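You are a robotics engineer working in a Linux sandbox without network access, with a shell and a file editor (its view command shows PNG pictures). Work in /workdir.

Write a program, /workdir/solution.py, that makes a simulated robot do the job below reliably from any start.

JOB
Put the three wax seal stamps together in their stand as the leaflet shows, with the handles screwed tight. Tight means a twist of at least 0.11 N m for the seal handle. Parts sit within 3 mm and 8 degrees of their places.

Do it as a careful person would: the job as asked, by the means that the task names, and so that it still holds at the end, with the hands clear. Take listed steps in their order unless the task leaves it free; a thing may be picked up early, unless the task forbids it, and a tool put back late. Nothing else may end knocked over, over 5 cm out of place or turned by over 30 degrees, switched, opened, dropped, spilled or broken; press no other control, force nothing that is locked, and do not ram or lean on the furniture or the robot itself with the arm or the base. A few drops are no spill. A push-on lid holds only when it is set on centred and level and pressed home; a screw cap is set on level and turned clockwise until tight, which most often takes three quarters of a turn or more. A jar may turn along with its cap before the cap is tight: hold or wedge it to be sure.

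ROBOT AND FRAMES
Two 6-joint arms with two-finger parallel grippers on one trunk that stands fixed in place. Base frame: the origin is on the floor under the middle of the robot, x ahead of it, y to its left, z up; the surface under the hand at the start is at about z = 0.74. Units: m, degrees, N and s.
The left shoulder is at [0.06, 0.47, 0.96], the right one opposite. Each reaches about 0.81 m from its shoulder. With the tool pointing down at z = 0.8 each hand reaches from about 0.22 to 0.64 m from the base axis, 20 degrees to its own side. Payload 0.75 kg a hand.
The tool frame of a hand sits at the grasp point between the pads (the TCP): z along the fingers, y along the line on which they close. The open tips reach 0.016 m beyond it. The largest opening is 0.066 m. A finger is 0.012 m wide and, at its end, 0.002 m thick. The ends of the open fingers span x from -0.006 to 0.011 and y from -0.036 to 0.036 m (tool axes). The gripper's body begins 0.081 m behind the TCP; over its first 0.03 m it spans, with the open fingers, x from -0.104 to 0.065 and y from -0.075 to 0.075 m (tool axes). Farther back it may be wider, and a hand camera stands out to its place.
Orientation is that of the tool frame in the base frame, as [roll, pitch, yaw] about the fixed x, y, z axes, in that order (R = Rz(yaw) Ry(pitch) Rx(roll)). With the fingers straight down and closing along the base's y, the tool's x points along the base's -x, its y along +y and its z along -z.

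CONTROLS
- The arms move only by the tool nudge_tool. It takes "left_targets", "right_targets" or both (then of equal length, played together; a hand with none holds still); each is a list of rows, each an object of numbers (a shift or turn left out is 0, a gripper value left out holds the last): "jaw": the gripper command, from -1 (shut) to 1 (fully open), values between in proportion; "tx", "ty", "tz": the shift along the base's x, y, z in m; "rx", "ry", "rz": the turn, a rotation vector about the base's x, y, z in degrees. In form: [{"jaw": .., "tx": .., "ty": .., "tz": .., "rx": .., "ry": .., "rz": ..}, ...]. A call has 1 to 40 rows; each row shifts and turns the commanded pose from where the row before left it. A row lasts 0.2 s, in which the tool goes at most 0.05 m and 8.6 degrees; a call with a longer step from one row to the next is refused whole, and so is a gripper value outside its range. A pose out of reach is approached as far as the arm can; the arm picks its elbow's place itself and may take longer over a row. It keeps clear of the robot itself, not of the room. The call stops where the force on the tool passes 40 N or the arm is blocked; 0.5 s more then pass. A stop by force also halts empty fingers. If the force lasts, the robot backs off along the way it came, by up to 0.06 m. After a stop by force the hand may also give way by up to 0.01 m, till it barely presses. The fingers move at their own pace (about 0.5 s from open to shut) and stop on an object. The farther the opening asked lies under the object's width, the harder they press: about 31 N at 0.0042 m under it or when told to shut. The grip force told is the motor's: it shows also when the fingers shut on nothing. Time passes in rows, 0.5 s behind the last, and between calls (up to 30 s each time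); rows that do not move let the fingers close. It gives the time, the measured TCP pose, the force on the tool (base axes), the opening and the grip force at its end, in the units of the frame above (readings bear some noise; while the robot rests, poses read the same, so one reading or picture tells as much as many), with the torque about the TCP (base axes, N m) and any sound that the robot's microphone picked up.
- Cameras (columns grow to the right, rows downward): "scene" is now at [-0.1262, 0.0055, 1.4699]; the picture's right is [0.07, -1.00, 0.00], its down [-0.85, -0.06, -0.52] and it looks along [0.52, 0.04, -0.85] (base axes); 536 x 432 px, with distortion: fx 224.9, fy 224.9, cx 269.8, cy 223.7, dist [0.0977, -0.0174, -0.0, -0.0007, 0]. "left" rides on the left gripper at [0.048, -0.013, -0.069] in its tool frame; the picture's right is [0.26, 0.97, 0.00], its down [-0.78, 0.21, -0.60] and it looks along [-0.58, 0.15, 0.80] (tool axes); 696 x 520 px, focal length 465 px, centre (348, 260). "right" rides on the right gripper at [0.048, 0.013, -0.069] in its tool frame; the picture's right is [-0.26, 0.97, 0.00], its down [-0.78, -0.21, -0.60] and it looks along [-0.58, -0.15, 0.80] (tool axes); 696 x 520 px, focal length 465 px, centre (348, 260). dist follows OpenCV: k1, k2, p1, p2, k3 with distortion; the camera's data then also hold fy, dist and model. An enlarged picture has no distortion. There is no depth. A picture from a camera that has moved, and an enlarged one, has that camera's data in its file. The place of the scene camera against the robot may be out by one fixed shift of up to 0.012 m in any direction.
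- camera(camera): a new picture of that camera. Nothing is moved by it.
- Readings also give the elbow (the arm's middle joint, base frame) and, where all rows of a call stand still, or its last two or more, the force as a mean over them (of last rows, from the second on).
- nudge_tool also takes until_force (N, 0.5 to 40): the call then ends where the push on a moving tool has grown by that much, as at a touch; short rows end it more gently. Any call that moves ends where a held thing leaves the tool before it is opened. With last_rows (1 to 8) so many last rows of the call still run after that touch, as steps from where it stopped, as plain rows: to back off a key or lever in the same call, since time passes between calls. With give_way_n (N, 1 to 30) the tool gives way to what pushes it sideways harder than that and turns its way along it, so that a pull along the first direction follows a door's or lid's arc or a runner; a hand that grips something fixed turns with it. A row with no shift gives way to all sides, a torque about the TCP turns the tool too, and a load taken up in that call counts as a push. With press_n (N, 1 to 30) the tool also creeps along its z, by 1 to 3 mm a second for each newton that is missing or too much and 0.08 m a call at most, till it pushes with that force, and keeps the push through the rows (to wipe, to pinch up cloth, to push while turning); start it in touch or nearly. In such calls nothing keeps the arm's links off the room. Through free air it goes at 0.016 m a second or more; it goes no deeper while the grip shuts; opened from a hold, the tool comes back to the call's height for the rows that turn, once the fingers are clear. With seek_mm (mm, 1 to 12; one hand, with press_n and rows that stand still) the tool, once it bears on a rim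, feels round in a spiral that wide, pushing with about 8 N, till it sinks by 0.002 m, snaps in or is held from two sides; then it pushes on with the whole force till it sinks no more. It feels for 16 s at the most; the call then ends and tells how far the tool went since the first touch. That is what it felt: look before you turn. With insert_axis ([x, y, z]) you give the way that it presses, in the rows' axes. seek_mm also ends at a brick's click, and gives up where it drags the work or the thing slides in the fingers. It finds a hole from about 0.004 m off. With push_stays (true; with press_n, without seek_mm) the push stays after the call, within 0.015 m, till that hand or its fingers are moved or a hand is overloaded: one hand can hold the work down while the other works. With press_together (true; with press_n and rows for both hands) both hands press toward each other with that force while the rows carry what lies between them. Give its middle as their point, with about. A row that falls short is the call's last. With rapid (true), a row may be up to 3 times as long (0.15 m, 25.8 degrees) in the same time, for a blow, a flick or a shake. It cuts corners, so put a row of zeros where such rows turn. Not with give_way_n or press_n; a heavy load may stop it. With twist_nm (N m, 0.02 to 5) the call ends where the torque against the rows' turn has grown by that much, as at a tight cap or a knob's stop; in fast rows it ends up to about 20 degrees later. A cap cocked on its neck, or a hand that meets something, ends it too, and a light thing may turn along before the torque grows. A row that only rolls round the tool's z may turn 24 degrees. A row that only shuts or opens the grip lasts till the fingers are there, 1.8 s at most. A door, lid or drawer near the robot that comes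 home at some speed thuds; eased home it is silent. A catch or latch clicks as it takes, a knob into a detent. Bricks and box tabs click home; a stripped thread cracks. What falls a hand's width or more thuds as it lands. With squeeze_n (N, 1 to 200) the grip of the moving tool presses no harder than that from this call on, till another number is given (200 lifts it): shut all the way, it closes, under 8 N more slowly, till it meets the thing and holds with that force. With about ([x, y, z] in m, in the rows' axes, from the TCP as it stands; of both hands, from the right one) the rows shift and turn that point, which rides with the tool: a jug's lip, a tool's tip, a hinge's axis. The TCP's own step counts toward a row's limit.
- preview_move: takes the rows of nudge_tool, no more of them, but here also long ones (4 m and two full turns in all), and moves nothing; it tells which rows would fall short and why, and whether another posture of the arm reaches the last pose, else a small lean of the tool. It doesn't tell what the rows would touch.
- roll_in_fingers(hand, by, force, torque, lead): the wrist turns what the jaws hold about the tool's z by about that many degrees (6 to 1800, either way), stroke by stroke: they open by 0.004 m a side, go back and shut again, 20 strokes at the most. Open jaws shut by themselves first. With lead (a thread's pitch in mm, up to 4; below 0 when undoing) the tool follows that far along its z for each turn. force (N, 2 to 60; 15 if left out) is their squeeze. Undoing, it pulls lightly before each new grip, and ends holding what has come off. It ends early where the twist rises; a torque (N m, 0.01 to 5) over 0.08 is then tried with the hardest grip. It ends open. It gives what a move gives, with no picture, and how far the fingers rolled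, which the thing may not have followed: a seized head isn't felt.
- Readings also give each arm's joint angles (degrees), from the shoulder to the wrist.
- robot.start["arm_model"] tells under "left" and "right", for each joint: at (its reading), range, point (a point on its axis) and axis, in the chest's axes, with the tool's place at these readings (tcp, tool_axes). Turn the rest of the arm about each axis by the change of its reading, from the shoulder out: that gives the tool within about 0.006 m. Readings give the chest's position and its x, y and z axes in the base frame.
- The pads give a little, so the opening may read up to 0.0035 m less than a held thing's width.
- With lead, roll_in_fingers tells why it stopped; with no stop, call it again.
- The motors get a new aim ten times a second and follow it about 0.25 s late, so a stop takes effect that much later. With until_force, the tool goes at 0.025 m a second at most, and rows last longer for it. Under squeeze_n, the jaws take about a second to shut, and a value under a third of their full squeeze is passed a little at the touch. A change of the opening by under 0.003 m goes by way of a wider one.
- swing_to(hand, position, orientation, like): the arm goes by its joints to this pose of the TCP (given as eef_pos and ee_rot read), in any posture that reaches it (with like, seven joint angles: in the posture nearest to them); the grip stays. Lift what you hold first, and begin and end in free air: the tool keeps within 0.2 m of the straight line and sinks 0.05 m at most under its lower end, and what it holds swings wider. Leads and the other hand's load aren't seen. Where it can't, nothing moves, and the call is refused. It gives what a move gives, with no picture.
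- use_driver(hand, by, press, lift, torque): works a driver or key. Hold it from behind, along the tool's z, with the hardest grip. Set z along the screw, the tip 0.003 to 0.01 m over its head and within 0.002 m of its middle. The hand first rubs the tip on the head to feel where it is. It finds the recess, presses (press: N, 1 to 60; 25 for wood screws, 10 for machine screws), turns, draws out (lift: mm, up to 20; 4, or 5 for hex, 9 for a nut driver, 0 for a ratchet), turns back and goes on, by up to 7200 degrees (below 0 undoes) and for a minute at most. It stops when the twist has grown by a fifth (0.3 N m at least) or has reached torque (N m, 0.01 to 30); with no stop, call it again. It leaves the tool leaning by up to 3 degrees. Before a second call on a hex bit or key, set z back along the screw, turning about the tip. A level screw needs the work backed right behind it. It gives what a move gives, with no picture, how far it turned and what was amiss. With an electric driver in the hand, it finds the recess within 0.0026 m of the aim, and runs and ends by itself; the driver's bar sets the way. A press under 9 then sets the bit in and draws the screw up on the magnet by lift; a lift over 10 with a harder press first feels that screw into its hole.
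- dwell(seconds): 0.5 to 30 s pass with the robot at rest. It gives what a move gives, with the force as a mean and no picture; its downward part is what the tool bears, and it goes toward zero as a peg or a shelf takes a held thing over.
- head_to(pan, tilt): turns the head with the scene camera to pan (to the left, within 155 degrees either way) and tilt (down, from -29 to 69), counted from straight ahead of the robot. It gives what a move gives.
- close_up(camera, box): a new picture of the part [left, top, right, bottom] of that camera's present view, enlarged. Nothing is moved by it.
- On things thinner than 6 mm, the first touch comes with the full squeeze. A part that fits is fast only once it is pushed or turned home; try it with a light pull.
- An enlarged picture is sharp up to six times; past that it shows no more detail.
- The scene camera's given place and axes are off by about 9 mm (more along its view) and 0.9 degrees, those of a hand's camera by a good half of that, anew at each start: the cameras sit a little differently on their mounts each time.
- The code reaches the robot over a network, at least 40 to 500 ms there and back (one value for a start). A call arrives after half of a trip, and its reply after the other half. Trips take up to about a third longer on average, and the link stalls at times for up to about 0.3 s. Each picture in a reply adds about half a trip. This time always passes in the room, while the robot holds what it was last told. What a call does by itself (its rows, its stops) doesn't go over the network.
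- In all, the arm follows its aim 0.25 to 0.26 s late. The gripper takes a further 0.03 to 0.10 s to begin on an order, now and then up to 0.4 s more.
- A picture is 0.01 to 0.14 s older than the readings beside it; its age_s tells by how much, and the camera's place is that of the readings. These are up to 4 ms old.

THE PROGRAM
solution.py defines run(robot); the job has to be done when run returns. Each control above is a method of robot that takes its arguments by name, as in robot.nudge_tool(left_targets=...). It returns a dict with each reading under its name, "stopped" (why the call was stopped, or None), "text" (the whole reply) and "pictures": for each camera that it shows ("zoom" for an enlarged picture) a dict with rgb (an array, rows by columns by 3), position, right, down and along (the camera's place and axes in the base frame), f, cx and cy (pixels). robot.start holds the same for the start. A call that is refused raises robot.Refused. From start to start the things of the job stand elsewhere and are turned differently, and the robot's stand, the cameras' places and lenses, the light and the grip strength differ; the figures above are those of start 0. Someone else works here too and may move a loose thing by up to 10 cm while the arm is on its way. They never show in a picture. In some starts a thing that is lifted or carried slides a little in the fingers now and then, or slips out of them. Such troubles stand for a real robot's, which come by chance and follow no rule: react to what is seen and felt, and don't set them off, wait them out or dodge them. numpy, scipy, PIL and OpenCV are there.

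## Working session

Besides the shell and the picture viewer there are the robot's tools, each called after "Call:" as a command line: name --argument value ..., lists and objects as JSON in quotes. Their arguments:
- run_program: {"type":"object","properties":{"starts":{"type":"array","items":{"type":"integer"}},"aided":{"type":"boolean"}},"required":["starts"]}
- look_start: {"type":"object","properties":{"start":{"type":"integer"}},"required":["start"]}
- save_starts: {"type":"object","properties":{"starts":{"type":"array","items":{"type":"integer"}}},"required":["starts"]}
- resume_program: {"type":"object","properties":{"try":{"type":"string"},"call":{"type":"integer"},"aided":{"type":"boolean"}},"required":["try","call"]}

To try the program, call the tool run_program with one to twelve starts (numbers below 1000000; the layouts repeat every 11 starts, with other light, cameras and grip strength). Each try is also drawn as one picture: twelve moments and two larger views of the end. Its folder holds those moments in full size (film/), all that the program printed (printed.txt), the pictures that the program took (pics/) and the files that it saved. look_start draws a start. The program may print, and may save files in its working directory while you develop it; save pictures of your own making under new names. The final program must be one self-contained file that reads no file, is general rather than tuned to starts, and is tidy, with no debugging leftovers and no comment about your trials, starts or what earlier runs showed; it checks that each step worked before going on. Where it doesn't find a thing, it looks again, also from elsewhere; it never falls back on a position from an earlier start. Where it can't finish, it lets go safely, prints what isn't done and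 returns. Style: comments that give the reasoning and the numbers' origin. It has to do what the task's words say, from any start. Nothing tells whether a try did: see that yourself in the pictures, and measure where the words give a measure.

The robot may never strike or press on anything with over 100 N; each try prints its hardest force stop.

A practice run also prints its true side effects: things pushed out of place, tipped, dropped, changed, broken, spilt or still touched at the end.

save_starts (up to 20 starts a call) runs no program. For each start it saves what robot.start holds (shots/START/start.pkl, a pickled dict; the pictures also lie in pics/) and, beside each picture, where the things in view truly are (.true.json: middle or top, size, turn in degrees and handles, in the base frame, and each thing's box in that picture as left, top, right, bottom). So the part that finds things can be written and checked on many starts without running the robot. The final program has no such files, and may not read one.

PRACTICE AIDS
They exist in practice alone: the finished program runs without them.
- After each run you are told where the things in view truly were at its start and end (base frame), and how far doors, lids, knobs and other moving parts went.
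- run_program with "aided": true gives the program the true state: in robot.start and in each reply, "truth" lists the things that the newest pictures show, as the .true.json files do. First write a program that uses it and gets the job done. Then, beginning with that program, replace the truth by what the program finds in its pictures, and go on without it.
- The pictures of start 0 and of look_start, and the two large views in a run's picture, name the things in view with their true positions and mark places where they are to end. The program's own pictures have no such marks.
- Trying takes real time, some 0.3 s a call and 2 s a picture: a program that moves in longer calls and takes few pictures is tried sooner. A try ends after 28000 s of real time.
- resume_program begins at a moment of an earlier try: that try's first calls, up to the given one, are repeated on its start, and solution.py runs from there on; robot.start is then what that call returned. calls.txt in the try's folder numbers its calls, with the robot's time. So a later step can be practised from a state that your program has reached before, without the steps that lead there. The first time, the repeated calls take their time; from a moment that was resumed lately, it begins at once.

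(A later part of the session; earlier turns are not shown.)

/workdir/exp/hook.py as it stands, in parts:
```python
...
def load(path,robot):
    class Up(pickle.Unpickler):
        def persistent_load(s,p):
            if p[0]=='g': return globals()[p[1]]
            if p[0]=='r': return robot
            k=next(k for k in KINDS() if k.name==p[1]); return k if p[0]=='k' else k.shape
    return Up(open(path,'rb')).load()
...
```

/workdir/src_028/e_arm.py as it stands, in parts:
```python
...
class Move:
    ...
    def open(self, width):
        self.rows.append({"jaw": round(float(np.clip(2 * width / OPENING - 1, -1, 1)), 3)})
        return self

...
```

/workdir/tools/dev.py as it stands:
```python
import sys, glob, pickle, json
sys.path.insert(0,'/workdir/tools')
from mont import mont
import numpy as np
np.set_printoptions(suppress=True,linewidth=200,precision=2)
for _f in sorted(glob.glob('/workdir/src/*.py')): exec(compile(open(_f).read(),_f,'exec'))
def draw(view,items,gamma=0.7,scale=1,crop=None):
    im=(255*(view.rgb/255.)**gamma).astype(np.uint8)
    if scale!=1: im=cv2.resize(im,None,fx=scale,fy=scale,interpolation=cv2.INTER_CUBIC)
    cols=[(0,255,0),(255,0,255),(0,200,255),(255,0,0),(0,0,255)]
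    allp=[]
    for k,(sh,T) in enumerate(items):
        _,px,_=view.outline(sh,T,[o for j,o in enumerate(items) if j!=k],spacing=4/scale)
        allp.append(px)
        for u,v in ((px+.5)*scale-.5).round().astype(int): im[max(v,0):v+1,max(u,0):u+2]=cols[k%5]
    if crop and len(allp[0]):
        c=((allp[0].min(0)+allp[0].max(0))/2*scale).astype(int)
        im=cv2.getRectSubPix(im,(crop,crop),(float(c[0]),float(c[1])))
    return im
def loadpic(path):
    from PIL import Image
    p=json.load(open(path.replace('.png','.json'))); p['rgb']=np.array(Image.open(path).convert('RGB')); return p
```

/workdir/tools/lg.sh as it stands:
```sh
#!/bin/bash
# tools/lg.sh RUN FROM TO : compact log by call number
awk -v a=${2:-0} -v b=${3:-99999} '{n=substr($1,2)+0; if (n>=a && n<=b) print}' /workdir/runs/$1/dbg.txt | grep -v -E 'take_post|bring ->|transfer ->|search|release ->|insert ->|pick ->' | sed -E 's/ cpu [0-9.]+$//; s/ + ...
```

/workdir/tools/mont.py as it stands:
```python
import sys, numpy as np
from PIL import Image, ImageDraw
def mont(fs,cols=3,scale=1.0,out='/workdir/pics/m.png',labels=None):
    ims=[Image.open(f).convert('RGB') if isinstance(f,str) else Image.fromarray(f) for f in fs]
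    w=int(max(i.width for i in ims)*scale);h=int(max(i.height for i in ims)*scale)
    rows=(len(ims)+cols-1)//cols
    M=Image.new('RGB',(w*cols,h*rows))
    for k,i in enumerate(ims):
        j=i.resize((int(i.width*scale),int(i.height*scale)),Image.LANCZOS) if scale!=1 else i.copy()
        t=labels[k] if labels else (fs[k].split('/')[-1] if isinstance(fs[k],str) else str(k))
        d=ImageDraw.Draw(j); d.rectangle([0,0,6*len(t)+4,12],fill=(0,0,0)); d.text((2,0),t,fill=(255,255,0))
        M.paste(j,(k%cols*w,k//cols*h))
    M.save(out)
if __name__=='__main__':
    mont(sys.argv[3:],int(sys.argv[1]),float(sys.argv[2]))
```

Call:
run_program --starts '[55,57,58,59,62,63,64,65]' --aided true

```text
start 55: the program ran to its end; ended at 1147 s after 505 calls; force stops 0; side effects: none; picture: runs/032_start55/film.png
truly, at the start (base frame, m): square seal die middle [0.457, -0.084, 0.77], turned -126.0 degrees; seal collar middle [0.597, -0.006, 0.755], turned 13.0 degrees; hexagonal seal die middle [0.267, 0.261, 0.761], turned 69.0 degrees; seal collar middle [0.351, 0.055, 0.746], turned -98.0 degrees; oblong seal die middle [0.505, 0.195, 0.77], turned 31.0 degrees; seal collar middle [0.481, -0.233, 0.755], turned -68.0 degrees; seal handle middle [0.526, -0.244, 0.785], turned -120.0 degrees; seal handle middle [0.578, 0.224, 0.785], turned 124.0 degrees; seal handle middle [0.307, -0.098, 0.776], turned -70.0 degrees; seal project board middle [0.515, 0.02, 0.748], turned -90.0 degrees; seal stand middle [0.54, 0.02, 0.76], turned -90.0 degrees
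truly, at the end (base frame, m): square seal die middle [0.54, 0.08, 0.786], turned -93.0 degrees; hexagonal seal die middle [0.54, 0.02, 0.786], turned 145.0 degrees; oblong seal die middle [0.54, -0.04, 0.786], turned 88.0 degrees; seal handle middle [0.54, 0.08, 0.835], turned -61.0 degrees; seal handle middle [0.54, 0.02, 0.835], turned 141.0 degrees; seal handle middle [0.54, -0.04, 0.835], turned -116.0 degrees
All three stamps stand assembled and tight.
sim 1144 s, 505 calls, 125 pictures, cpu 72

start 57: the program ran to its end; ended at 1646 s after 707 calls; force stops 0; side effects: none; picture: runs/032_start57/film.png
truly, at the start (base frame, m): square seal die middle [0.549, -0.187, 0.77], turned -33.0 degrees; seal collar middle [0.384, 0.237, 0.746], turned 91.0 degrees; hexagonal seal die middle [0.58, 0.274, 0.77], turned 142.0 degrees; seal collar middle [0.481, -0.114, 0.755], turned -114.0 degrees; oblong seal die middle [0.345, 0.102, 0.761], turned 65.0 degrees; seal collar middle [0.439, -0.243, 0.755], turned 130.0 degrees; seal handle middle [0.378, -0.062, 0.753], turned 84.0 degrees; seal handle middle [0.315, 0.266, 0.776], turned 136.0 degrees; seal handle middle [0.452, 0.16, 0.785], turned 116.0 degrees; seal stand middle [0.54, 0.02, 0.76], turned -90.0 degrees; seal project board middle [0.515, 0.02, 0.748], turned -90.0 degrees
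truly, at the end (base frame, m): square seal die middle [0.54, 0.079, 0.786], turned 87.0 degrees; seal collar middle [0.54, 0.02, 0.792], turned -138.0 degrees; hexagonal seal die middle [0.54, 0.019, 0.786], turned 145.0 degrees; oblong seal die middle [0.539, -0.041, 0.786], turned 88.0 degrees; seal collar middle [0.54, -0.041, 0.792], turned 111.0 degrees; seal handle middle [0.54, 0.079, 0.835], turned 21.0 degrees; seal handle middle [0.54, 0.019, 0.835], turned -153.0 degrees; seal handle middle [0.539, -0.041, 0.835], turned 127.0 degrees
Trouble: injected: the held thing left the tool.
Trouble: injected: the held thing left the tool.
Trouble: injected: the held thing left the tool.
All three stamps stand assembled and tight.
sim 1641 s, 707 calls, 182 pictures, cpu 116

start 58: the program ran to its end; ended at 1472 s after 723 calls; force stops 0; side effects: none; picture: runs/032_start58/film.png
truly, at the start (base frame, m): square seal die middle [0.62, -0.265, 0.77], turned 174.0 degrees; seal collar middle [0.661, 0.12, 0.755], turned 162.0 degrees; hexagonal seal die middle [0.565, -0.248, 0.77], turned 43.0 degrees; seal collar middle [0.447, 0.098, 0.748], turned 89.0 degrees; oblong seal die middle [0.488, 0.232, 0.77], turned -146.0 degrees; seal collar middle [0.479, 0.038, 0.755], turned 15.0 degrees; seal handle middle [0.695, -0.19, 0.755], turned 95.0 degrees; seal handle middle [0.548, 0.269, 0.776], turned -19.0 degrees; seal handle middle [0.383, 0.001, 0.776], turned 29.0 degrees; seal project board middle [0.565, -0.03, 0.748], turned -90.0 degrees; seal stand middle [0.59, -0.03, 0.76], turned -90.0 degrees
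truly, at the end (base frame, m): square seal die middle [0.59, 0.03, 0.786], turned -93.0 degrees; hexagonal seal die middle [0.59, -0.03, 0.786], turned 85.0 degrees; oblong seal die middle [0.59, -0.091, 0.786], turned 88.0 degrees; seal handle middle [0.59, 0.03, 0.835], turned -167.0 degrees; seal handle middle [0.59, -0.03, 0.835], turned -142.0 degrees; seal handle middle [0.59, -0.091, 0.835], turned 47.0 degrees
Trouble: injected: the held thing left the tool.
Trouble: injected: the held thing left the tool.
Trouble: injected: the held thing left the tool.
Trouble: the red handle isn't where it was.
Trouble: the red handle isn't where it was.
All three stamps stand assembled and tight.
sim 1470 s, 723 calls, 225 pictures, cpu 107

start 59: the program ran to its end; ended at 1166 s after 507 calls; force stops 0; side effects: none; picture: runs/032_start59/film.png
truly, at the start (base frame, m): square seal die middle [0.476, 0.341, 0.761], turned -168.0 degrees; seal collar middle [0.438, 0.26, 0.755], turned 54.0 degrees; hexagonal seal die middle [0.631, -0.16, 0.765], turned -112.0 degrees; seal collar middle [0.508, -0.132, 0.755], turned 17.0 degrees; oblong seal die middle [0.59, 0.185, 0.77], turned 74.0 degrees; seal collar middle [0.383, 0.066, 0.746], turned -170.0 degrees; seal handle middle [0.535, -0.281, 0.754], turned -3.0 degrees; seal handle middle [0.354, 0.202, 0.776], turned 101.0 degrees; seal handle middle [0.305, -0.149, 0.776], turned -104.0 degrees; seal project board middle [0.515, 0.02, 0.748], turned -90.0 degrees; seal stand middle [0.54, 0.02, 0.76], turned -90.0 degrees
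truly, at the end (base frame, m): square seal die middle [0.54, 0.079, 0.786], turned 177.0 degrees; hexagonal seal die middle [0.54, 0.019, 0.786], turned 25.0 degrees; oblong seal die middle [0.539, -0.041, 0.786], turned 88.0 degrees; seal handle middle [0.54, 0.079, 0.835], turned -112.0 degrees; seal handle middle [0.54, 0.019, 0.835], turned 42.0 degrees; seal handle middle [0.539, -0.041, 0.835], turned -146.0 degrees
Trouble: injected: the held thing left the tool.
Trouble: injected: the held thing left the tool.
All three stamps stand assembled and tight.
sim 1165 s, 507 calls, 130 pictures, cpu 72

start 62: the program ran to its end; ended at 1507 s after 673 calls; force stops 0; side effects: none; picture: runs/032_start62/film.png
truly, at the start (base frame, m): square seal die middle [0.652, 0.246, 0.761], turned -9.0 degrees; seal collar middle [0.584, 0.215, 0.755], turned -1.0 degrees; hexagonal seal die middle [0.413, 0.273, 0.761], turned 66.0 degrees; seal collar middle [0.343, 0.132, 0.746], turned 43.0 degrees; oblong seal die middle [0.539, 0.211, 0.77], turned 12.0 degrees; seal collar middle [0.417, -0.053, 0.755], turned -97.0 degrees; seal handle middle [0.593, -0.246, 0.785], turned -30.0 degrees; seal handle middle [0.345, -0.007, 0.776], turned -125.0 degrees; seal handle middle [0.371, -0.184, 0.776], turned -176.0 degrees; seal project board middle [0.515, -0.03, 0.748], turned -90.0 degrees; seal stand middle [0.54, -0.03, 0.76], turned -90.0 degrees
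truly, at the end (base frame, m): square seal die middle [0.54, 0.03, 0.786], turned -3.0 degrees; hexagonal seal die middle [0.54, -0.03, 0.786], turned 145.0 degrees; seal collar middle [0.417, -0.053, 0.755], turned -97.0 degrees; seal handle middle [0.54, 0.03, 0.835], turned 144.0 degrees; seal handle middle [0.54, -0.03, 0.835], turned -96.0 degrees; seal handle middle [0.371, -0.184, 0.776], turned -176.0 degrees
Trouble: injected: the held thing left the tool.
More trouble: injected: the held thing left the tool.
Trouble: no oblong die is in sight.
Trouble: no oblong die is in sight.
Trouble: no oblong die is in sight.
Trouble: stopped in row 7 (left hand): the held thing left the tool; the commanded pose is now the measured one.
Trouble: injected: the held thing left the tool.
Not done: oblong die, collar, yellow handle
sim 1505 s, 673 calls, 221 pictures, cpu 147

start 63: the program ran to its end; ended at 1430 s after 717 calls; force stops 0; side effects: none; picture: runs/032_start63/film.png
truly, at the start (base frame, m): square seal die middle [0.408, 0.143, 0.761], turned 114.0 degrees; seal collar middle [0.537, -0.104, 0.755], turned -111.0 degrees; hexagonal seal die middle [0.416, -0.178, 0.761], turned 40.0 degrees; seal collar middle [0.58, 0.378, 0.746], turned -174.0 degrees; oblong seal die middle [0.604, 0.33, 0.761], turned -121.0 degrees; seal collar middle [0.682, 0.12, 0.748], turned -91.0 degrees; seal handle middle [0.504, -0.048, 0.785], turned -34.0 degrees; seal handle middle [0.424, 0.01, 0.776], turned 61.0 degrees; seal handle middle [0.552, -0.174, 0.785], turned 72.0 degrees; seal project board middle [0.565, 0.02, 0.748], turned -90.0 degrees; seal stand middle [0.59, 0.02, 0.76], turned -90.0 degrees
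truly, at the end (base frame, m): square seal die middle [0.59, 0.08, 0.786], turned 87.0 degrees; hexagonal seal die middle [0.59, 0.02, 0.786], turned 25.0 degrees; oblong seal die middle [0.589, -0.04, 0.786], turned -92.0 degrees; seal handle middle [0.59, 0.08, 0.835], turned -2.0 degrees; seal handle middle [0.59, 0.02, 0.835], turned 10.0 degrees; seal handle middle [0.589, -0.04, 0.835], turned 114.0 degrees
Trouble: injected: the held thing left the tool.
Trouble: injected: the held thing left the tool.
Trouble: injected: the held thing left the tool.
All three stamps stand assembled and tight.
sim 1428 s, 717 calls, 183 pictures, cpu 107

start 64: the program ran to its end; ended at 1220 s after 554 calls; force stops 0; side effects: none; picture: runs/032_start64/film.png
truly, at the start (base frame, m): square seal die middle [0.422, 0.182, 0.77], turned 87.0 degrees; seal collar middle [0.626, 0.276, 0.748], turned -92.0 degrees; hexagonal seal die middle [0.57, -0.204, 0.77], turned -84.0 degrees; seal collar middle [0.519, 0.284, 0.755], turned -56.0 degrees; oblong seal die middle [0.498, 0.226, 0.77], turned -77.0 degrees; seal collar middle [0.641, -0.131, 0.746], turned 112.0 degrees; seal handle middle [0.336, 0.004, 0.776], turned 31.0 degrees; seal handle middle [0.365, 0.231, 0.776], turned -146.0 degrees; seal handle middle [0.367, -0.19, 0.776], turned -23.0 degrees; seal project board middle [0.515, 0.02, 0.748], turned -90.0 degrees; seal stand middle [0.54, 0.02, 0.76], turned -90.0 degrees
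truly, at the end (base frame, m): square seal die middle [0.54, 0.081, 0.786], turned 87.0 degrees; hexagonal seal die middle [0.54, 0.021, 0.786], turned -35.0 degrees; seal collar middle [0.54, 0.081, 0.792], turned -31.0 degrees; oblong seal die middle [0.539, -0.039, 0.786], turned -92.0 degrees; seal handle middle [0.54, 0.081, 0.835], turned 38.0 degrees; seal handle middle [0.54, 0.021, 0.835], turned 139.0 degrees; seal handle middle [0.539, -0.039, 0.835], turned 39.0 degrees
Trouble: the hexagonal die isn't where it was.
Trouble: injected: the held thing left the tool.
Trouble: injected: the held thing left the tool.
More trouble: stopped in row 3 (right hand): the held thing left the tool; the commanded pose is now the measured one.
All three stamps stand assembled and tight.
sim 1218 s, 554 calls, 154 pictures, cpu 92

start 65: the program ran to its end; ended at 1450 s after 768 calls; force stops 0; side effects: none; picture: runs/032_start65/film.png
truly, at the start (base frame, m): square seal die middle [0.381, -0.197, 0.761], turned 126.0 degrees; seal collar middle [0.399, 0.076, 0.748], turned 87.0 degrees; hexagonal seal die middle [0.606, -0.084, 0.77], turned 104.0 degrees; seal collar middle [0.595, 0.153, 0.755], turned -110.0 degrees; oblong seal die middle [0.416, 0.236, 0.761], turned -100.0 degrees; seal collar middle [0.542, -0.225, 0.755], turned -77.0 degrees; seal handle middle [0.572, -0.281, 0.785], turned 169.0 degrees; seal handle middle [0.521, 0.176, 0.785], turned -109.0 degrees; seal handle middle [0.353, -0.278, 0.776], turned 11.0 degrees; seal project board middle [0.515, -0.08, 0.748], turned -90.0 degrees; seal stand middle [0.54, -0.08, 0.76], turned -90.0 degrees
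truly, at the end (base frame, m): square seal die middle [0.541, -0.021, 0.786], turned 177.0 degrees; seal collar middle [0.54, -0.081, 0.792], turned 34.0 degrees; hexagonal seal die middle [0.54, -0.081, 0.786], turned -155.0 degrees; oblong seal die middle [0.54, -0.141, 0.786], turned -92.0 degrees; seal handle middle [0.541, -0.021, 0.835], turned 172.0 degrees; seal handle middle [0.54, -0.081, 0.835], turned 163.0 degrees; seal handle middle [0.54, -0.141, 0.835], turned -16.0 degrees
Trouble: injected: the held thing left the tool.
More trouble: stopped in row 6 (right hand): the held thing left the tool; the commanded pose is now the measured one.
Trouble: injected: the held thing left the tool.
Trouble: injected: the held thing left the tool.
Trouble: the hexagonal die doesn't show in the fingers.
More trouble: stopped in row 21 (right hand): the held thing left the tool; the commanded pose is now the measured one.
Trouble: stopped in row 14 (right hand): the held thing left the tool; the commanded pose is now the measured one.
Trouble: stopped in row 7 (right hand): the held thing left the tool; the commanded pose is now the measured one.
All three stamps stand assembled and tight.
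sim 1449 s, 768 calls, 226 pictures, cpu 126
```

```bash
cd /workdir; for r in 62 65; do echo == $r; grep -E 'INJECT|RAISED|transfer plan|fetch|STOP|TEXT|lay_down ' runs/032_start$r/dbg.txt | grep -v -E '  (transfer|pick|bring) RAISED|->' | cut -c1-150 | head -36; done; ls runs/032_start62/film
```

```text
== 62
[32 52s] transfer plan square die [0.649, 0.248, 0.74] t0 direct True hold 16 0.0
[63 102s] transfer plan oblong die [0.536, 0.213, 0.749] t0 direct True hold 16 0.0
[73 124s] INJECT drop of oblong die at [ 0.54 -0.09  0.78] 22 22
[78 135s] INJECT drop of oblong die at [0.27 0.42 0.95] 20 20
[79 137s] TEXT heard: thud
[267 563s] transfer plan hexagonal die [0.41, 0.274, 0.739] t0 direct True hold 16 0.0
[275 583s] STOP stopped in row 7 (left hand): the held thing left the tool; the commanded pose is now the measured one
[324 695s] transfer plan hexagonal die [0.407, 0.273, 0.739] t0 direct True hold 16 0.0
[357 755s] transfer plan collar [0.58, 0.216, 0.748] t0 direct True hold 16 0.0
[367 773s] INJECT drop of collar at [0.58 0.21 0.83] 2 9
[368 775s] TEXT heard: thud
[421 898s] transfer plan collar [0.579, 0.214, 0.748] t0 direct True hold 16 0.0
[446 948s] transfer plan collar [0.339, 0.13, 0.739] t0 direct True hold 16 0.0
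[475 1004s] transfer plan teal handle [0.342, -0.008, 0.738] t0 direct True hold 16 0.0
[560 1245s] transfer plan red handle [0.59, -0.245, 0.747] t0 direct True hold 16 0.0
[574 1272s] transfer plan red handle [0.311, 0.159, 0.738] t0 direct True hold 16 0.0
== 65
[32 51s] transfer plan square die [0.382, -0.196, 0.74] t0 direct True hold 16 0.0
[59 94s] transfer plan oblong die [0.418, 0.238, 0.739] t0 direct True hold 16 0.0
[74 122s] transfer plan oblong die [0.311, 0.078, 0.739] t0 direct True hold 16 0.0
[84 146s] INJECT drop of oblong die at [ 0.54 -0.14  0.78] 12 12
[89 153s] STOP stopped in row 6 (right hand): the held thing left the tool; the commanded pose is now the measured one
[102 159s] transfer plan oblong die [0.537, -0.137, 0.77] t0 direct True hold 16 0.0
[111 182s] INJECT drop of oblong die at [ 0.54 -0.14  0.79] 0 2
[130 203s] transfer plan hexagonal die [0.608, -0.082, 0.749] t0 direct True hold 16 0.0
[139 221s] INJECT drop of hexagonal die at [ 0.61 -0.08  0.77] 0 6
[154 231s] transfer plan hexagonal die [0.609, -0.083, 0.747] t0 direct True hold 16 0.0
[166 263s] STOP stopped in row 21 (right hand): the held thing left the tool; the commanded pose is now the measured one
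[179 270s] fetch hexagonal die
[187 288s] lay_down right
[215 311s] transfer plan hexagonal die [0.302, -0.018, 0.738] t0 direct True hold 16 0.0
[223 332s] STOP stopped in row 14 (right hand): the held thing left the tool; the commanded pose is now the measured one
[236 339s] fetch hexagonal die
[244 359s] STOP stopped in row 7 (right hand): the held thing left the tool; the commanded pose is now the measured one
[244 359s]   fetch RAISED stopped in row 7 (right hand): the held thing left the tool; the commanded pose is now the measured one
[257 366s] fetch hexagonal die
[265 389s] lay_down right
[293 414s] fetch hexagonal die
[301 434s] lay_down right
[331 457s] transfer plan hexagonal die [0.302, -0.098, 0.755] t108 direct False hold 7 2.5
[347 488s] transfer plan hexagonal die [0.301, 0.015, 0.755] t109 direct False hold 16 0.0
[362 518s] transfer plan hexagonal die [0.313, 0.077, 0.738] t0 direct True hold 16 0.0
[394 571s] transfer plan collar [0.546, -0.223, 0.748] t0 direct True hold 16 0.0
[421 614s] transfer plan collar [0.599, 0.156, 0.748] t0 direct True hold 16 0.0
[438 646s] transfer plan collar [0.312, -0.082, 0.739] t0 direct True hold 16 0.0
[470 701s] transfer plan collar [0.407, 0.079, 0.748] t91 direct False hold 16 0.0
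[487 736s] transfer plan collar [0.315, -0.084, 0.739] t0 direct True hold 16 0.0
[520 792s] transfer plan teal handle [0.523, 0.179, 0.749] t0 direct True hold 16 0.0
[537 822s] transfer plan teal handle [0.314, -0.002, 0.739] t0 direct True hold 16 0.0
[610 1039s] transfer plan red handle [0.576, -0.279, 0.748] t0 direct True hold 16 0.0
[692 1248s] transfer plan yellow handle [0.356, -0.277, 0.739] t0 direct True hold 16 0.0
00_0s.png
01_60s.png
02_109s.png
03_175s.png
04_266s.png
05_396s.png
06_547s.png
07_692s.png
08_840s.png
09_1038s.png
10_1286s.png
11_1507s.png
```

```bash
cd /workdir && tools/lg.sh 032_start62 70 82 | cut -c1-170 | head -20; echo; tools/lg.sh 032_start65 154 332 | grep -v -E ' s (collar|.*handle|oblong die|square die|stand)|stand s|collar s0|inspect|survey|recover|(transfer|pick|bring) RAISED' | cut -c1-170
```

```text
[70 115s] reach_for -> True l [530.1 209.4 790.2] az43 l50 bend64 w23.4 F[0 0 4.] M[0.03 0.12 0.12] 
[73 124s] INJECT drop of oblong die at [0.54 -0.09 0.78] 22 22
[75 127s] transfer RAISED injected: the held thing left the tool
[75 127s] bring RAISED injected: the held thing left the tool
[75 127s] recover seat oblong die
[78 135s] INJECT drop of oblong die at [0.27 0.42 0.95] 20 20
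[79 137s] TEXT heard: thud

[154 231s] #77 s hex die s0.52 n 95 sur 0.5 d [1 0 -1 0.2 -0.1 1.6] err [4.1 2.6 -2.1] yaw 17/106.0
[154 231s] transfer plan hex die [0.609, -0.083, 0.747] t0 direct True hold 16 0.0
[157 242s] #78 r hex die s0.61 n 218 sur 0.6 d [0.6 -0.5 0.1 -0.3 0.3 -2.1] err [4.7 2.3 -2.1] yaw 15/106.0
[159 246s] #80 r hex die s0.58 n 360 sur 6.7 d [-0.6 0 1.2 -0.4 1.5 -0.3] err [4.4 2.5 -1.5] yaw 15/106.0
[159 246s] reach_for -> True r [606.1 -84.6 789.5] az8 l35 bend40 w23.9 F[-16 -15 4.] M[0.19 -0.19 0.16] 
[163 254s] see False #81 r hex die s0.14 n 359 sur 8.7 d [-2.8 -3.7 -2.6 -2.5 2.3 0.] 
[163 254s] see False #82 r hex die s0.12 n 101 sur 0.3 d [-0.2 -1 -1.1 -1.4 1.3 0.1] 
[166 263s] STOP stopped in row 21 (right hand): the held thing left the tool; the commanded pose is now the measured one
[179 270s] #90 s hex die s0.56 n 144 sur 3.2 d [0.1 -0.1 -0.4 -0.2 0.9 0.] err [3.6 2.1 -1.5] yaw 20/110.0
[179 270s] fetch hex die
[182 281s] #92 r hex die s0.69 n 265 sur 1.4 d [-1 -0.4 -0.3 -0.3 0.1 0.5] err [3.4 2.1 -1.5] yaw 20/110.0
[184 283s] #94 r hex die s0.66 n 298 sur 0.3 d [0 -0.2 -0.1 -0.1 0.1 0.1] err [3.4 2 -1.5] yaw 20/110.0
[187 288s] lay_down right
[203 303s] sink -> None r [303 -14.2 759.4] az52 l-7 bend54 w28.6 F[-9 -17 3.] M[0.29 -0.19 0.01] foot [-241.71 -1.1 -30.2] it 15 truth ([0.299, -0.018, 0.762], 7)
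[205 306s] withdraw -> None r [305.8 -7.7 805.8] az53 l-6 bend51 w44.5 F[-2 -1 -7.] M[0.27 -0.26 0.03] 
[205 306s] lay_down -> None r [305.8 -7.7 805.8] az53 l-6 bend51 w44.5 F[-2 -1 -7.] M[0.27 -0.26 0.03] 
[215 311s] #102 s hex die s0.52 n 155 sur 2.4 d [0.3 -0.1 -0.3 0 0.8 -0.5] err [4.2 2.4 -1.5] yaw 48/79.0
[215 311s] fetch -> None 
[215 311s] transfer plan hex die [0.302, -0.018, 0.738] t0 direct True hold 16 0.0
[218 322s] #103 r hex die s0.71 n 233 sur 1.4 d [0 0.5 -1.1 -0.5 -0.1 1.2] err [4.2 2.9 -1.7] yaw 49/79.0
[220 325s] #105 r hex die s0.69 n 322 sur 1.9 d [0.1 -0.1 -0.2 -0.9 0.1 -0.] err [4.3 3.1 -1.6] yaw 49/79.0
[220 325s] reach_for -> True r [302.6 -18.1 781.2] az79 l20 bend84 w23.7 F[-6 -10 5.] M[-0.31 0.17 0.09] 
[223 332s] STOP stopped in row 14 (right hand): the held thing left the tool; the commanded pose is now the measured one
[236 339s] #113 s hex die s0.58 n 106 sur 0.1 d [0.6 0 -0.9 -0.1 -0.2 -0.1] err [5.8 2.3 -4.4] tilt 90/90 yaw 153/61.0
[236 339s] fetch hex die
[239 351s] #115 r hex die s0.66 n 248 sur 3.3 d [-2.7 0.1 2.4 0.4 0 0.] err [3.2 2.3 -1.2] tilt 90/90 yaw 115/61.0
[241 353s] #117 r hex die s0.67 n 278 sur 0.6 d [0.2 -0.2 -0.7 0 -0.2 0.] err [3.4 2.2 -1.6] tilt 90/90 yaw 101/61.0
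[244 359s] STOP stopped in row 7 (right hand): the held thing left the tool; the commanded pose is now the measured one
[244 359s] fetch RAISED stopped in row 7 (right hand): the held thing left the tool; the commanded pose is now the measured one
[257 366s] #125 s hex die s0.62 n 108 sur 0.2 d [0.8 0 -1.2 0 -0.2 0.1] err [6.1 1.6 -5.] tilt 90/90 yaw 148/56.0
[257 366s] fetch hex die
[260 381s] #127 r hex die s0.58 n 276 sur 1.6 d [-1.5 -0.1 3 0.5 0.5 0.9] err [4.4 1.8 -2.7] tilt 91/90 yaw 142/56.0
[262 383s] #129 r hex die s0.58 n 320 sur 2.6 d [0.2 -0.2 0.9 0.1 0.1 -0.9] err [4.2 1.7 -2.4] tilt 91/90 yaw 141/56.0
[265 389s] lay_down right
[281 406s] sink -> None r [302.1 -15.3 760.4] az52 l-7 bend54 w30.2 F[-9 -16 3.] M[0.3 -0.15 0.] foot [-237.98 1.83 -19.15] it 15 truth ([0.285, -0.027, 0.755], 86)
[283 410s] withdraw -> None r [304.9 -10.3 805.8] az52 l-7 bend51 w46.3 F[-1 -2 -6.] M[0.32 -0.19 0.03] 
[283 410s] lay_down -> None r [304.9 -10.3 805.8] az52 l-7 bend51 w46.3 F[-1 -2 -6.] M[0.32 -0.19 0.03] 
[293 414s] #137 s hex die s0.57 n 112 sur 0.2 d [0.5 -0.1 -0.8 0 -0.4 -0.1] err [3.7 1.7 -2.] tilt 112/107 yaw 24/-64.0
[293 414s] fetch -> None 
[293 414s] fetch hex die
[296 426s] #139 r hex die s0.63 n 231 sur 8.1 d [-0.7 -0.4 -1.2 -1.1 4.6 -1.4] err [2.9 1.6 -1.3] tilt 108/107 yaw 25/-64.0
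[298 428s] #141 r hex die s0.58 n 282 sur 0.8 d [-0.2 0 -0.2 0.1 0.5 -0.4] err [2.8 1.6 -1.3] tilt 107/107 yaw 25/-64.0
[301 434s] lay_down right
[319 450s] sink -> None r [302.9 -95.8 761.5] az45 l-22 bend61 w29.1 F[4 5 12.] M[-0.24 0.33 -0.06] foot [-239.5 -77.95 -16.17] it 17 truth ([0.285, -0.112, 0.751], 99)
[321 452s] withdraw -> None r [316.5 -82.7 802.7] az45 l-22 bend54 w44.7 F[0 1 -5.] M[0.17 0 -0.02] 
[321 452s] lay_down -> None r [316.5 -82.7 802.7] az45 l-22 bend54 w44.7 F[0 1 -5.] M[0.17 0 -0.02] 
[331 457s] #149 s hex die s0.56 n 99 sur 0.4 d [0.5 -0.1 -1 0.6 0.1 -0.2] err [2.9 2.9 -1.8] tilt 108/107 yaw 60/-48.0
[331 457s] fetch -> None 
[331 457s] transfer plan hex die [0.302, -0.098, 0.755] t108 direct False hold 7 2.5
```

```bash
cd /workdir && R=runs/032_start62/film; python3 tools/mont.py 2 1 $R/03_175s.png $R/11_1507s.png
```

```text
(no output)
```

View /workdir/pics/m.png

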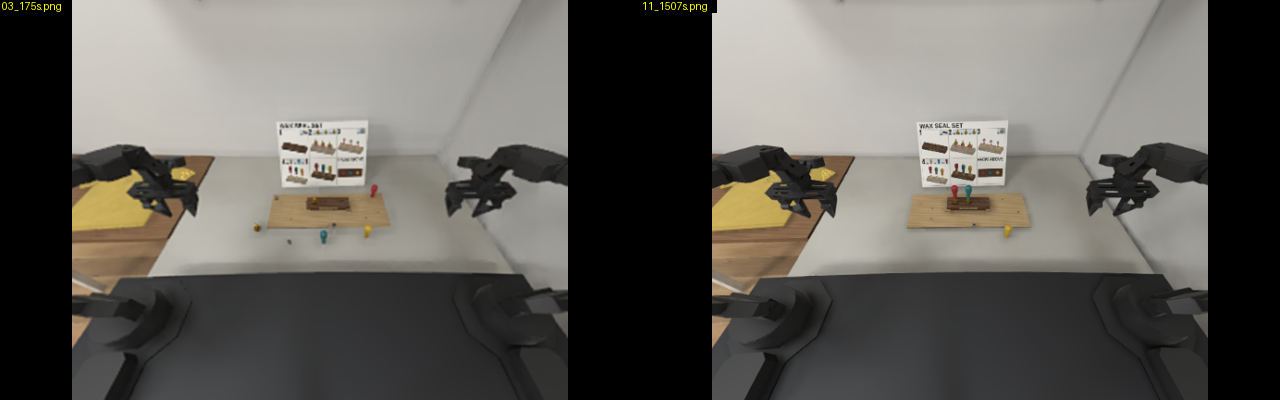

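```bash
cd /workdir && R=runs/032_start65; python3 tools/mont.py 3 0.7 $R/fit080.jpg $R/fit081.jpg $R/fit082.jpg; sed -n 159,167p $R/calls.txt | cut -c1-100; python3 - <<'E'
import pickle
L=pickle.load(open('/workdir/runs/032_start65/log.pkl','rb'))
for i in list(range(158,167))+list(range(219,224))+list(range(240,245)):
    n,k,r=L[i][:3]; print(i+1,n,len(k.get('right_targets',[])),r.get('right_gripper_width'),r.get('right_grip_force'),r.get('right_eef_pos'),(r.get('stopped') or '')[:40])
E
```

```text
159 245.8 s camera
160 247.4 s nudge_tool
161 249.4 s nudge_tool
162 253.6 s nudge_tool
163 253.7 s camera
164 255.2 s nudge_tool
165 257.2 s nudge_tool
166 262.6 s nudge_tool
167 263.4 s nudge_tool
159 camera 0 None None None 
160 nudge_tool 1 0.0065 24.6 [0.6048, -0.0834, 0.7895] 
161 nudge_tool 7 0.0065 25.4 [0.6052, -0.0827, 0.8158] 
162 nudge_tool 18 0.0065 25.4 [0.5368, -0.0789, 0.8243] 
163 camera 0 None None None 
164 nudge_tool 1 0.0065 24.7 [0.5367, -0.0788, 0.8241] 
165 nudge_tool 7 0.0065 25.0 [0.5382, -0.0798, 0.8539] 
166 nudge_tool 22 0.0 1.0 [0.3159, -0.089, 0.8046] stopped in row 21 (right hand): the held
167 nudge_tool 1 0.0 1.1 [0.3157, -0.0891, 0.8057] 
220 camera 0 None None None 
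221 nudge_tool 1 0.0065 25.3 [0.2982, -0.019, 0.7774] 
222 nudge_tool 7 0.0065 24.4 [0.2987, -0.019, 0.8004] 
223 nudge_tool 18 0.0 0.9 [0.493, -0.057, 0.8233] stopped in row 14 (right hand): the held
224 nudge_tool 1 0.0 1.4 [0.4899, -0.0555, 0.824] 
241 camera 0 None None None 
242 nudge_tool 6 0.0533 0.0 [0.4048, -0.0363, 0.7598] 
243 nudge_tool 1 0.0299 22.7 [0.4046, -0.0347, 0.7597] 
244 nudge_tool 7 0.0 0.0 [0.4058, -0.0331, 0.7886] stopped in row 7 (right hand): the held 
245 nudge_tool 1 0.0 0.1 [0.4058, -0.0331, 0.7885] 
```

View /workdir/pics/m.png

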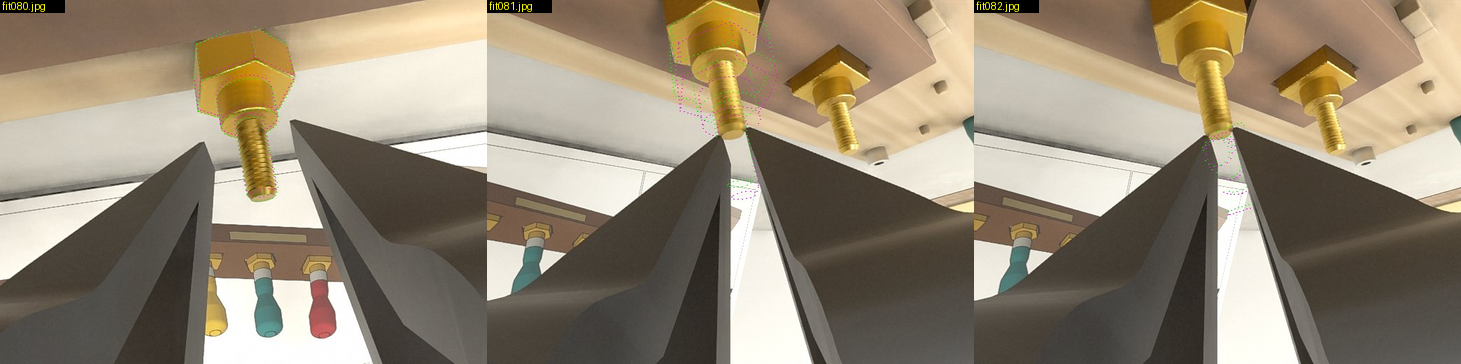

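```bash
cd /workdir && cat src/b_view.py | sed -n 1,212p; cat tools/replay.py | head -50
```

```text
# ---------------------------------------------------------------- fitting shapes to pictures

UNSEEN = 40   # of 255, what a hidden stretch of outline scores: about as much as chance gives one in sight
BORDER = 240  # pixels round the edge maps, for outlines that slide out of the picture


class View:
    """One picture with its colour gradients. Poses that it is given are in the camera's frame."""

    def __init__(self, picture):
        self.rgb = np.ascontiguousarray(picture["rgb"][..., :3])
        self.height, self.width = self.rgb.shape[:2]
        self.f = picture["f"]
        self.centre = np.array([picture["cx"], picture["cy"]]) - 0.5   # to array indices
        axes = np.array([picture["right"], picture["down"], picture["along"]]).T
        self.told = pose(Rotation.from_matrix(axes).as_matrix(), picture["position"])
        # Logarithms make an edge on the dark stand count like one on the bright board. The two
        # colour channels are blind to shadows, so they weigh more.
        r, g, b = np.moveaxis(np.log(self.rgb.astype(np.float32) + 24), 2, 0)
        self.tone = np.dstack([cv2.GaussianBlur((r + 2 * g + b) / 4, (0, 0), 1.0),
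                               cv2.GaussianBlur(1.5 * (r - g), (0, 0), 1.4),
                               cv2.GaussianBlur(1.2 * ((r + g) / 2 - b), (0, 0), 1.4)])
        self.gx = cv2.Scharr(self.tone, -1, 1, 0, scale=1 / 32)
        self.gy = cv2.Scharr(self.tone, -1, 0, 1, scale=1 / 32)
        # An edge has to stand out from the grain, which the median gradient measures.
        grain = np.median(np.sqrt((self.gx[::4, ::4] ** 2 + self.gy[::4, ::4] ** 2).sum(2)))
        self.faint = max(0.008, 2.0 * float(grain))
        self.free = np.ones((self.height, self.width), np.uint8)
        self.free[:2] = self.free[-2:] = self.free[:, :2] = self.free[:, -2:] = 0
        if "covered" in picture:
            self.free &= cv2.erode(picture["covered"].astype(np.uint8), np.ones((7, 7)))
        self._maps = {}

    def tint(self, name):
        """From 0 to 1, how surely each pixel has that colour. Wood stays under 0.5 and 0.6 in the two
        colour channels, and a colour cast moves them by about 0.1."""
        red, yellow = self.tone[..., 1], self.tone[..., 2]
        excess = {"red": red - 0.55, "teal": -red - 0.25, "gold": np.minimum(yellow - 0.6, 0.9 - red)}[name]
        return np.clip(excess / 0.25, 0, 1)

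    def gradient_products(self):
        pairs = (self.gx, self.gx), (self.gx, self.gy), (self.gy, self.gy)
        return [np.einsum("ijk,ijk->ij", a, b) for a, b in pairs]

    def roundness(self, radius):
        """High where edges of all directions lie within that radius, as at a small round thing."""
        xx, xy, yy = self.gradient_products()
        total = xx + yy + (2 * self.faint) ** 2
        xx, xy, yy = (cv2.GaussianBlur(m / total, (0, 0), 0.7 * radius) for m in (xx, xy, yy))
        return (xx + yy) / 2 - np.hypot((xx - yy) / 2, xy)

    def project(self, points):
        return self.centre + self.f * points[..., :2] / np.maximum(points[..., 2:], 1e-3)

    def ray(self, pixel):
        return unit(np.r_[(np.asarray(pixel) - self.centre) / self.f, 1])

    def silhouette(self, shape, T, grow=0):
        mask = np.zeros((self.height, self.width), np.uint8)
        for _, points in shape.blocks:
            points = apply(T, shape.points[points])
            if points[:, 2].min() > 2 * MM:
                hull = cv2.convexHull(np.clip(self.project(points), -3e4, 3e4).astype(np.float32))
                cv2.fillConvexPoly(mask, np.round(hull * 4).astype(np.int32), 1, shift=2)
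        if grow:
            kernel = cv2.getStructuringElement(cv2.MORPH_ELLIPSE, (2 * abs(grow) + 1,) * 2)
            mask = (cv2.dilate if grow > 0 else cv2.erode)(mask, kernel)
        return mask > 0

    def is_free(self, pixels):
        u, v = np.round(pixels).astype(int).T
        inside = (u >= 0) & (u < self.width) & (v >= 0) & (v < self.height)
        return inside & (self.free[v.clip(0, self.height - 1), u.clip(0, self.width - 1)] > 0)

    def outline(self, shape, T, others=(), spacing=3.0, clip=True):
        """The shape's edges in sight: points in space, pixels, and the edges' normals in the picture."""
        eye = inv(T)[:3, 3]
        ids, along = shape.seen_edges(eye, spacing * max(norm(eye), 0.08) / self.f)
        points, tangents = shape.on_edges(ids, along)
        points, tangents = apply(T, points), tangents @ T[:3, :3].T
        pixels = self.project(points)
        keep = np.flatnonzero((points[:, 2] > 0.015) & (self.is_free(pixels) if clip else True))
        for other, where in others:
            back = inv(where)
            keep = keep[~other.hides(apply(back, points[keep]), back[:3, 3])]
        points, pixels = points[keep], pixels[keep]
        way = unit(self.project(points + 1e-4 * tangents[keep]) - pixels)
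        return points, pixels, np.c_[way[:, 1], -way[:, 0]]

    def find_edges(self, pixels, normals, reach):
        """Along each normal: the offsets tried, and the strength (0 to 1) of the edges found at them."""
        s = np.arange(-np.ceil(reach) - 1, np.ceil(reach) + 1.1, 0.5 if reach < 6 else 1.0)
        at = (pixels[:, None] + s[:, None] * normals[:, None]).astype(np.float32)
        gx, gy = (cv2.remap(g, at, None, cv2.INTER_LINEAR) for g in (self.gx, self.gy))
        nx, ny = normals[:, 0, None, None], normals[:, 1, None, None]
        across = np.linalg.norm(nx * gx + ny * gy, axis=2)
        clean = np.maximum(across - 1.5 * np.linalg.norm(ny * gx - nx * gy, axis=2), 0)[:, 1:-1]
        before, here, after = across[:, :-2], across[:, 1:-1], across[:, 2:]
        peak = (here > before) & (here >= after) & (cv2.remap(self.free, at, None, cv2.INTER_NEAREST)[:, 1:-1] > 0)
        bend = np.minimum(before - 2 * here + after, -1e-9)
        offsets = s[1:-1] + (s[1] - s[0]) * np.clip(0.5 * (before - after) / bend, -0.5, 0.5)
        strength = clean ** 2 / (clean ** 2 + self.faint ** 2) * (1 + clean / (clean + 0.05)) / 2
        return offsets, np.where(peak, strength, 0)

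    def match(self, pixels, normals, reach):
        """For each point the offset of its likeliest edge, and a weight that fades with that offset."""
        offsets, strength = self.find_edges(pixels, normals, 2 * reach)
        worth = strength * np.exp(-0.5 * (offsets / reach) ** 2)
        best = np.arange(len(pixels)), worth.argmax(1)
        return offsets[best], worth[best]

    def jacobian(self, points, normals, origin):
        """Pixels that edge points move along their normals, by shift and by turn about the origin."""
        z = points[:, 2:]
        by_shift = self.f / z * np.c_[normals, -np.sum(normals * points[:, :2], 1, keepdims=True) / z]
        return np.c_[by_shift, np.cross(points - origin, by_shift)]

    def edge_maps(self, blur):
        """For twelve directions, how well each pixel passes for an edge with that normal."""
        if blur not in self._maps:
            xx, xy, yy = self.gradient_products()
            kernel = cv2.getStructuringElement(cv2.MORPH_ELLIPSE, (2 * blur + 1,) * 2)
            maps = np.full((12, self.height + 2 * BORDER, self.width + 2 * BORDER), UNSEEN, np.uint8)
            for a, edges in zip(np.arange(12, dtype=np.float32) * np.pi / 12, maps[:, BORDER:-BORDER, BORDER:-BORDER]):
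                across = np.maximum(np.cos(a) ** 2 * xx + np.sin(2 * a) * xy + np.sin(a) ** 2 * yy, 0)
                clean = np.maximum(np.sqrt(across) - 1.5 * np.sqrt(np.maximum(xx + yy - across, 0)), 0) ** 2
                clean /= clean + (1.5 * self.faint) ** 2
                clean = (cv2.dilate(clean, kernel) + cv2.GaussianBlur(clean, (0, 0), 0.7)) / 2
                edges[:] = np.where(self.free > 0, 255 * clean, UNSEEN)
            self._maps[blur] = maps
        return self._maps[blur]

    def slide(self, shape, T, reach, others=(), blur=2, most=160):
        """Slides the shape's outline over the picture by up to `reach` pixels: best score, and its pose."""
        _, pixels, normals = self.outline(shape, T, others, clip=False)
        reach = int(min(reach, BORDER // 2))
        near = (np.abs(pixels - [self.width / 2, self.height / 2])
                < np.array([self.width, self.height]) / 2 + reach - 2).all(1)
        if near.sum() < 8:
            return 0.0, T
        take = np.flatnonzero(near)
        take = take[np.linspace(0, len(take) - 1, min(most, len(take))).astype(int)]
        maps = self.edge_maps(blur)
        bins = np.round(np.arctan2(normals[take, 1], normals[take, 0]) * 12 / np.pi).astype(int) % 12
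        total = np.zeros((2 * reach + 1,) * 2, np.float32)
        for k, (u, v) in zip(bins, np.round(pixels[take]).astype(int) + BORDER - reach):
            total += maps[k, v:v + 2 * reach + 1, u:u + 2 * reach + 1]
        _, score, _, best = cv2.minMaxLoc(total)
        middle = pixels[take].mean(0)
        swing = rot(np.cross(self.ray(middle), self.ray(middle + best - reach)))
        return score / 255 / len(take), pose(swing) @ T


def stitched(pictures):
    """One picture out of enlarged ones that a camera took from one place."""
    f = max(p["f"] for p in pictures)
    corners = np.array([(np.array([(0, 0), p["rgb"].shape[1::-1]]) - (p["cx"], p["cy"])) * f / p["f"]
                        for p in pictures])
    centre = -corners.min((0, 1))
    size = tuple(np.ceil(corners.max((0, 1)) + centre).astype(int).tolist())
    total = 0
    for picture, (u, v) in zip(pictures, corners[:, 0] + centre):
        scale = f / picture["f"]
        inward = [np.minimum(np.arange(n), np.arange(n)[::-1]) for n in picture["rgb"].shape[:2]]
        weight = np.minimum.outer(*inward).astype(np.float32)[..., None]   # fades the seams
        warp = np.array([[scale, 0, u + (scale - 1) / 2], [0, scale, v + (scale - 1) / 2]])
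        total = total + cv2.warpAffine(np.dstack([picture["rgb"][..., :3] * weight, weight]), warp, size)
    rgb = (total[..., :3] / np.maximum(total[..., 3:], 1e-6)).round().astype(np.uint8)
    return dict(pictures[0], rgb=rgb, covered=total[..., 3] > 0, f=f, cx=centre[0], cy=centre[1])


class Fit:
    """A shape's pose T as fitted to edges, `count` points of them, of which the share `support` was found.

    By the edges alone the pose lies `shift` off the expected one, with the covariance `doubt`.
    """

    def __init__(self, T, support=0.0, count=0, shift=np.zeros(6), doubt=np.eye(6)):
        self.T, self.support, self.count, self.shift, self.doubt = T, support, count, shift, doubt
        self.surprise = 0.0   # the squared shift, in standard deviations


def fit_pose(sights, T, prior, reaches=(6, 4, 3, 2, 1.5, 1.2, 1.2), others=(), expected=None):
    """Pulls shapes that share one pose onto the edges of views from one place; `sights` pairs them.

    `prior` is the information (6x6) that holds the pose near `expected`; `reaches` are in pixels.
    """
    expected = T if expected is None else expected
    for reach in reaches:
        rows = []
        for view, shape in sights:
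            points, pixels, normals = view.outline(shape, T, others)
            if len(points) >= 8:
                offsets, weights = view.match(pixels, normals, reach)
                # Neighbouring points err alike, and bevels blur an edge by about 0.1 mm: a point
                # is worth much less than its own sharpness suggests.
                error = np.hypot(0.35, 0.1 * MM * view.f / points[:, 2]) * 4 * max(1, reach / 2)
                rows.append(np.c_[view.jacobian(points, normals, T[:3, 3]), offsets, weights, error])
        if not rows:
            return Fit(T)
        rows = np.vstack(rows)
        J, offsets, weights, error = rows[:, :6], rows[:, 6], rows[:, 7], rows[:, 8]
        step = np.zeros(6)
        for _ in range(3):
            w = weights / error ** 2 / (1 + ((offsets - J @ step) / (0.6 * reach)) ** 2)
            information = J.T @ (w[:, None] * J)
            step = np.linalg.solve(information + prior, J.T @ (w * offsets) - prior @ change(T, expected))
        T = nudged(T, step)
    doubt = np.linalg.inv(information + np.eye(6))   # a metre or a radian, where the edges tell nothing
    return Fit(T, float(np.mean(weights)), len(weights), doubt @ (information + prior) @ change(T, expected), doubt)
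# replays a run with its own solution.py and dumps one case per see(): cases/RUN/NNN.pkl
import sys,os,glob,pickle,importlib.util,numpy as np
from PIL import Image
run=sys.argv[1]; upto=int(sys.argv[2]) if len(sys.argv)>2 else 10**9
d='/workdir/runs/'+run; out='/workdir/cases/'+run; os.makedirs(out,exist_ok=True); os.chdir(out)
L=pickle.load(open(d+'/log.pkl','rb')); files=sorted((f for f in glob.glob(d+'/pics/*.png') if not os.path.basename(f).startswith('000')),key=lambda f:int(os.path.basename(f).split('_')[0]))
s=importlib.util.spec_from_file_location('x',d+'/solution.py'); m=importlib.util.module_from_spec(s); s.loader.exec_module(m)
class R:
    start=pickle.load(open(d+'/start.pkl','rb')); i=0; k=0; last=[]
    class Refused(Exception): pass
    def __getattr__(s,n):
        def f(**k):
            if s.i>=min(len(L),upto): os._exit(0)
            name,args,r=L[s.i][:3]; s.i+=1
            assert name==n,(s.i,name,n)
            r=dict(r); r['pictures']={c:dict(p) for c,p in r['pictures'].items()}
            for c,p in r['pictures'].items():
                p['rgb']=np.array(Image.open(files[s.k]).convert('RGB')); s.last.append(files[s.k]); s.k+=1
            return r
        return f
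robot=R(); see=m.World.see; m.checkpoint=lambda j:None; m.cv2.imwrite=lambda *a:None
shoot=m.World.shoot
def sh(self,arm,*a,**k):
    s=shoot(self,arm,*a,**k); s.file=robot.last[-1]; return s
m.World.shoot=sh
def see_(self,shot,thing,*a,**k):
    if shot.arm:
        j=m.JOB[0]; r=self.link.reading; self.link.reading=m.slim(r)
        m.Pk(open('%04d.pkl'%(m.NP[0]+1),'wb')).dump(dict(job=j,thing=thing,arm=shot.arm,file=shot.file,call=m.NC[0],truth=m.TRUTH.get('now'))); self.link.reading=r
    return see(self,shot,thing,*a,**k)
m.World.see=see_
m.run(robot)
```

```bash
cd /workdir && timeout 500 python3 tools/replay.py 032_start65 165 >/dev/null 2>&1; ls cases/032_start65 | tail -4; cat tools/case.py
```

```text
0082.pkl
dbg.txt
log.pkl
start.pkl
import sys,time,os; sys.path.insert(0,'/workdir/tools')
import dev
from dev import *
U=np.r_[[1e3]*3,[1/DEG]*3]
KINDS=[STAND,BOARD,LEAFLET,COLLAR]+[k for s in STAMPS for k in s[1:]]
_starts={}
def unpickle(path,run):
    if run not in _starts: _starts[run]=type('R',(),{'start':pickle.load(open(f'/workdir/runs/{run}/start.pkl','rb'))})()
    class Up(pickle.Unpickler):
        def persistent_load(s,p):
            if p[0]=='g': return getattr(dev,p[1])
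            if p[0]=='r': return _starts[run]
            k=next(k for k in KINDS if k.name==p[1]); return k if p[0]=='k' else k.shape
    return Up(open(path,'rb')).load()
_view={}
def case(run,n):
    c=unpickle(f'/workdir/cases/{run}/{n:04d}.pkl',run)
    if c['file'] not in _view: _view.clear(); _view[c['file']]=View(loadpic(c['file']))
    view,arm=_view[c['file']],c['arm']; q=inverse(arm.shoulder,view.told@inv(arm.told_mount))
    shot=Shot(view,lambda v:forward(arm.shoulder,q+arm.error(v))@v[arm.name,'mount'],arm)
    return c['job'],c['job'].world,shot,c['thing'],c
def numbers(run): return sorted(int(f[:4]) for f in os.listdir(f'/workdir/cases/{run}') if f[:4].isdigit())
def over(w,shot,thing,Ts,crop=None):
    view=shot.view; im=(255*(view.rgb/255.)**.7).astype(np.uint8)
    for T,col in zip(Ts,((0,255,0),(255,0,255),(0,200,255))):
        for u,v in view.outline(thing.shape,T,w.in_front(shot,thing),spacing=4)[1].round().astype(int): im[v:v+1,u:u+2]=col
    return im
```

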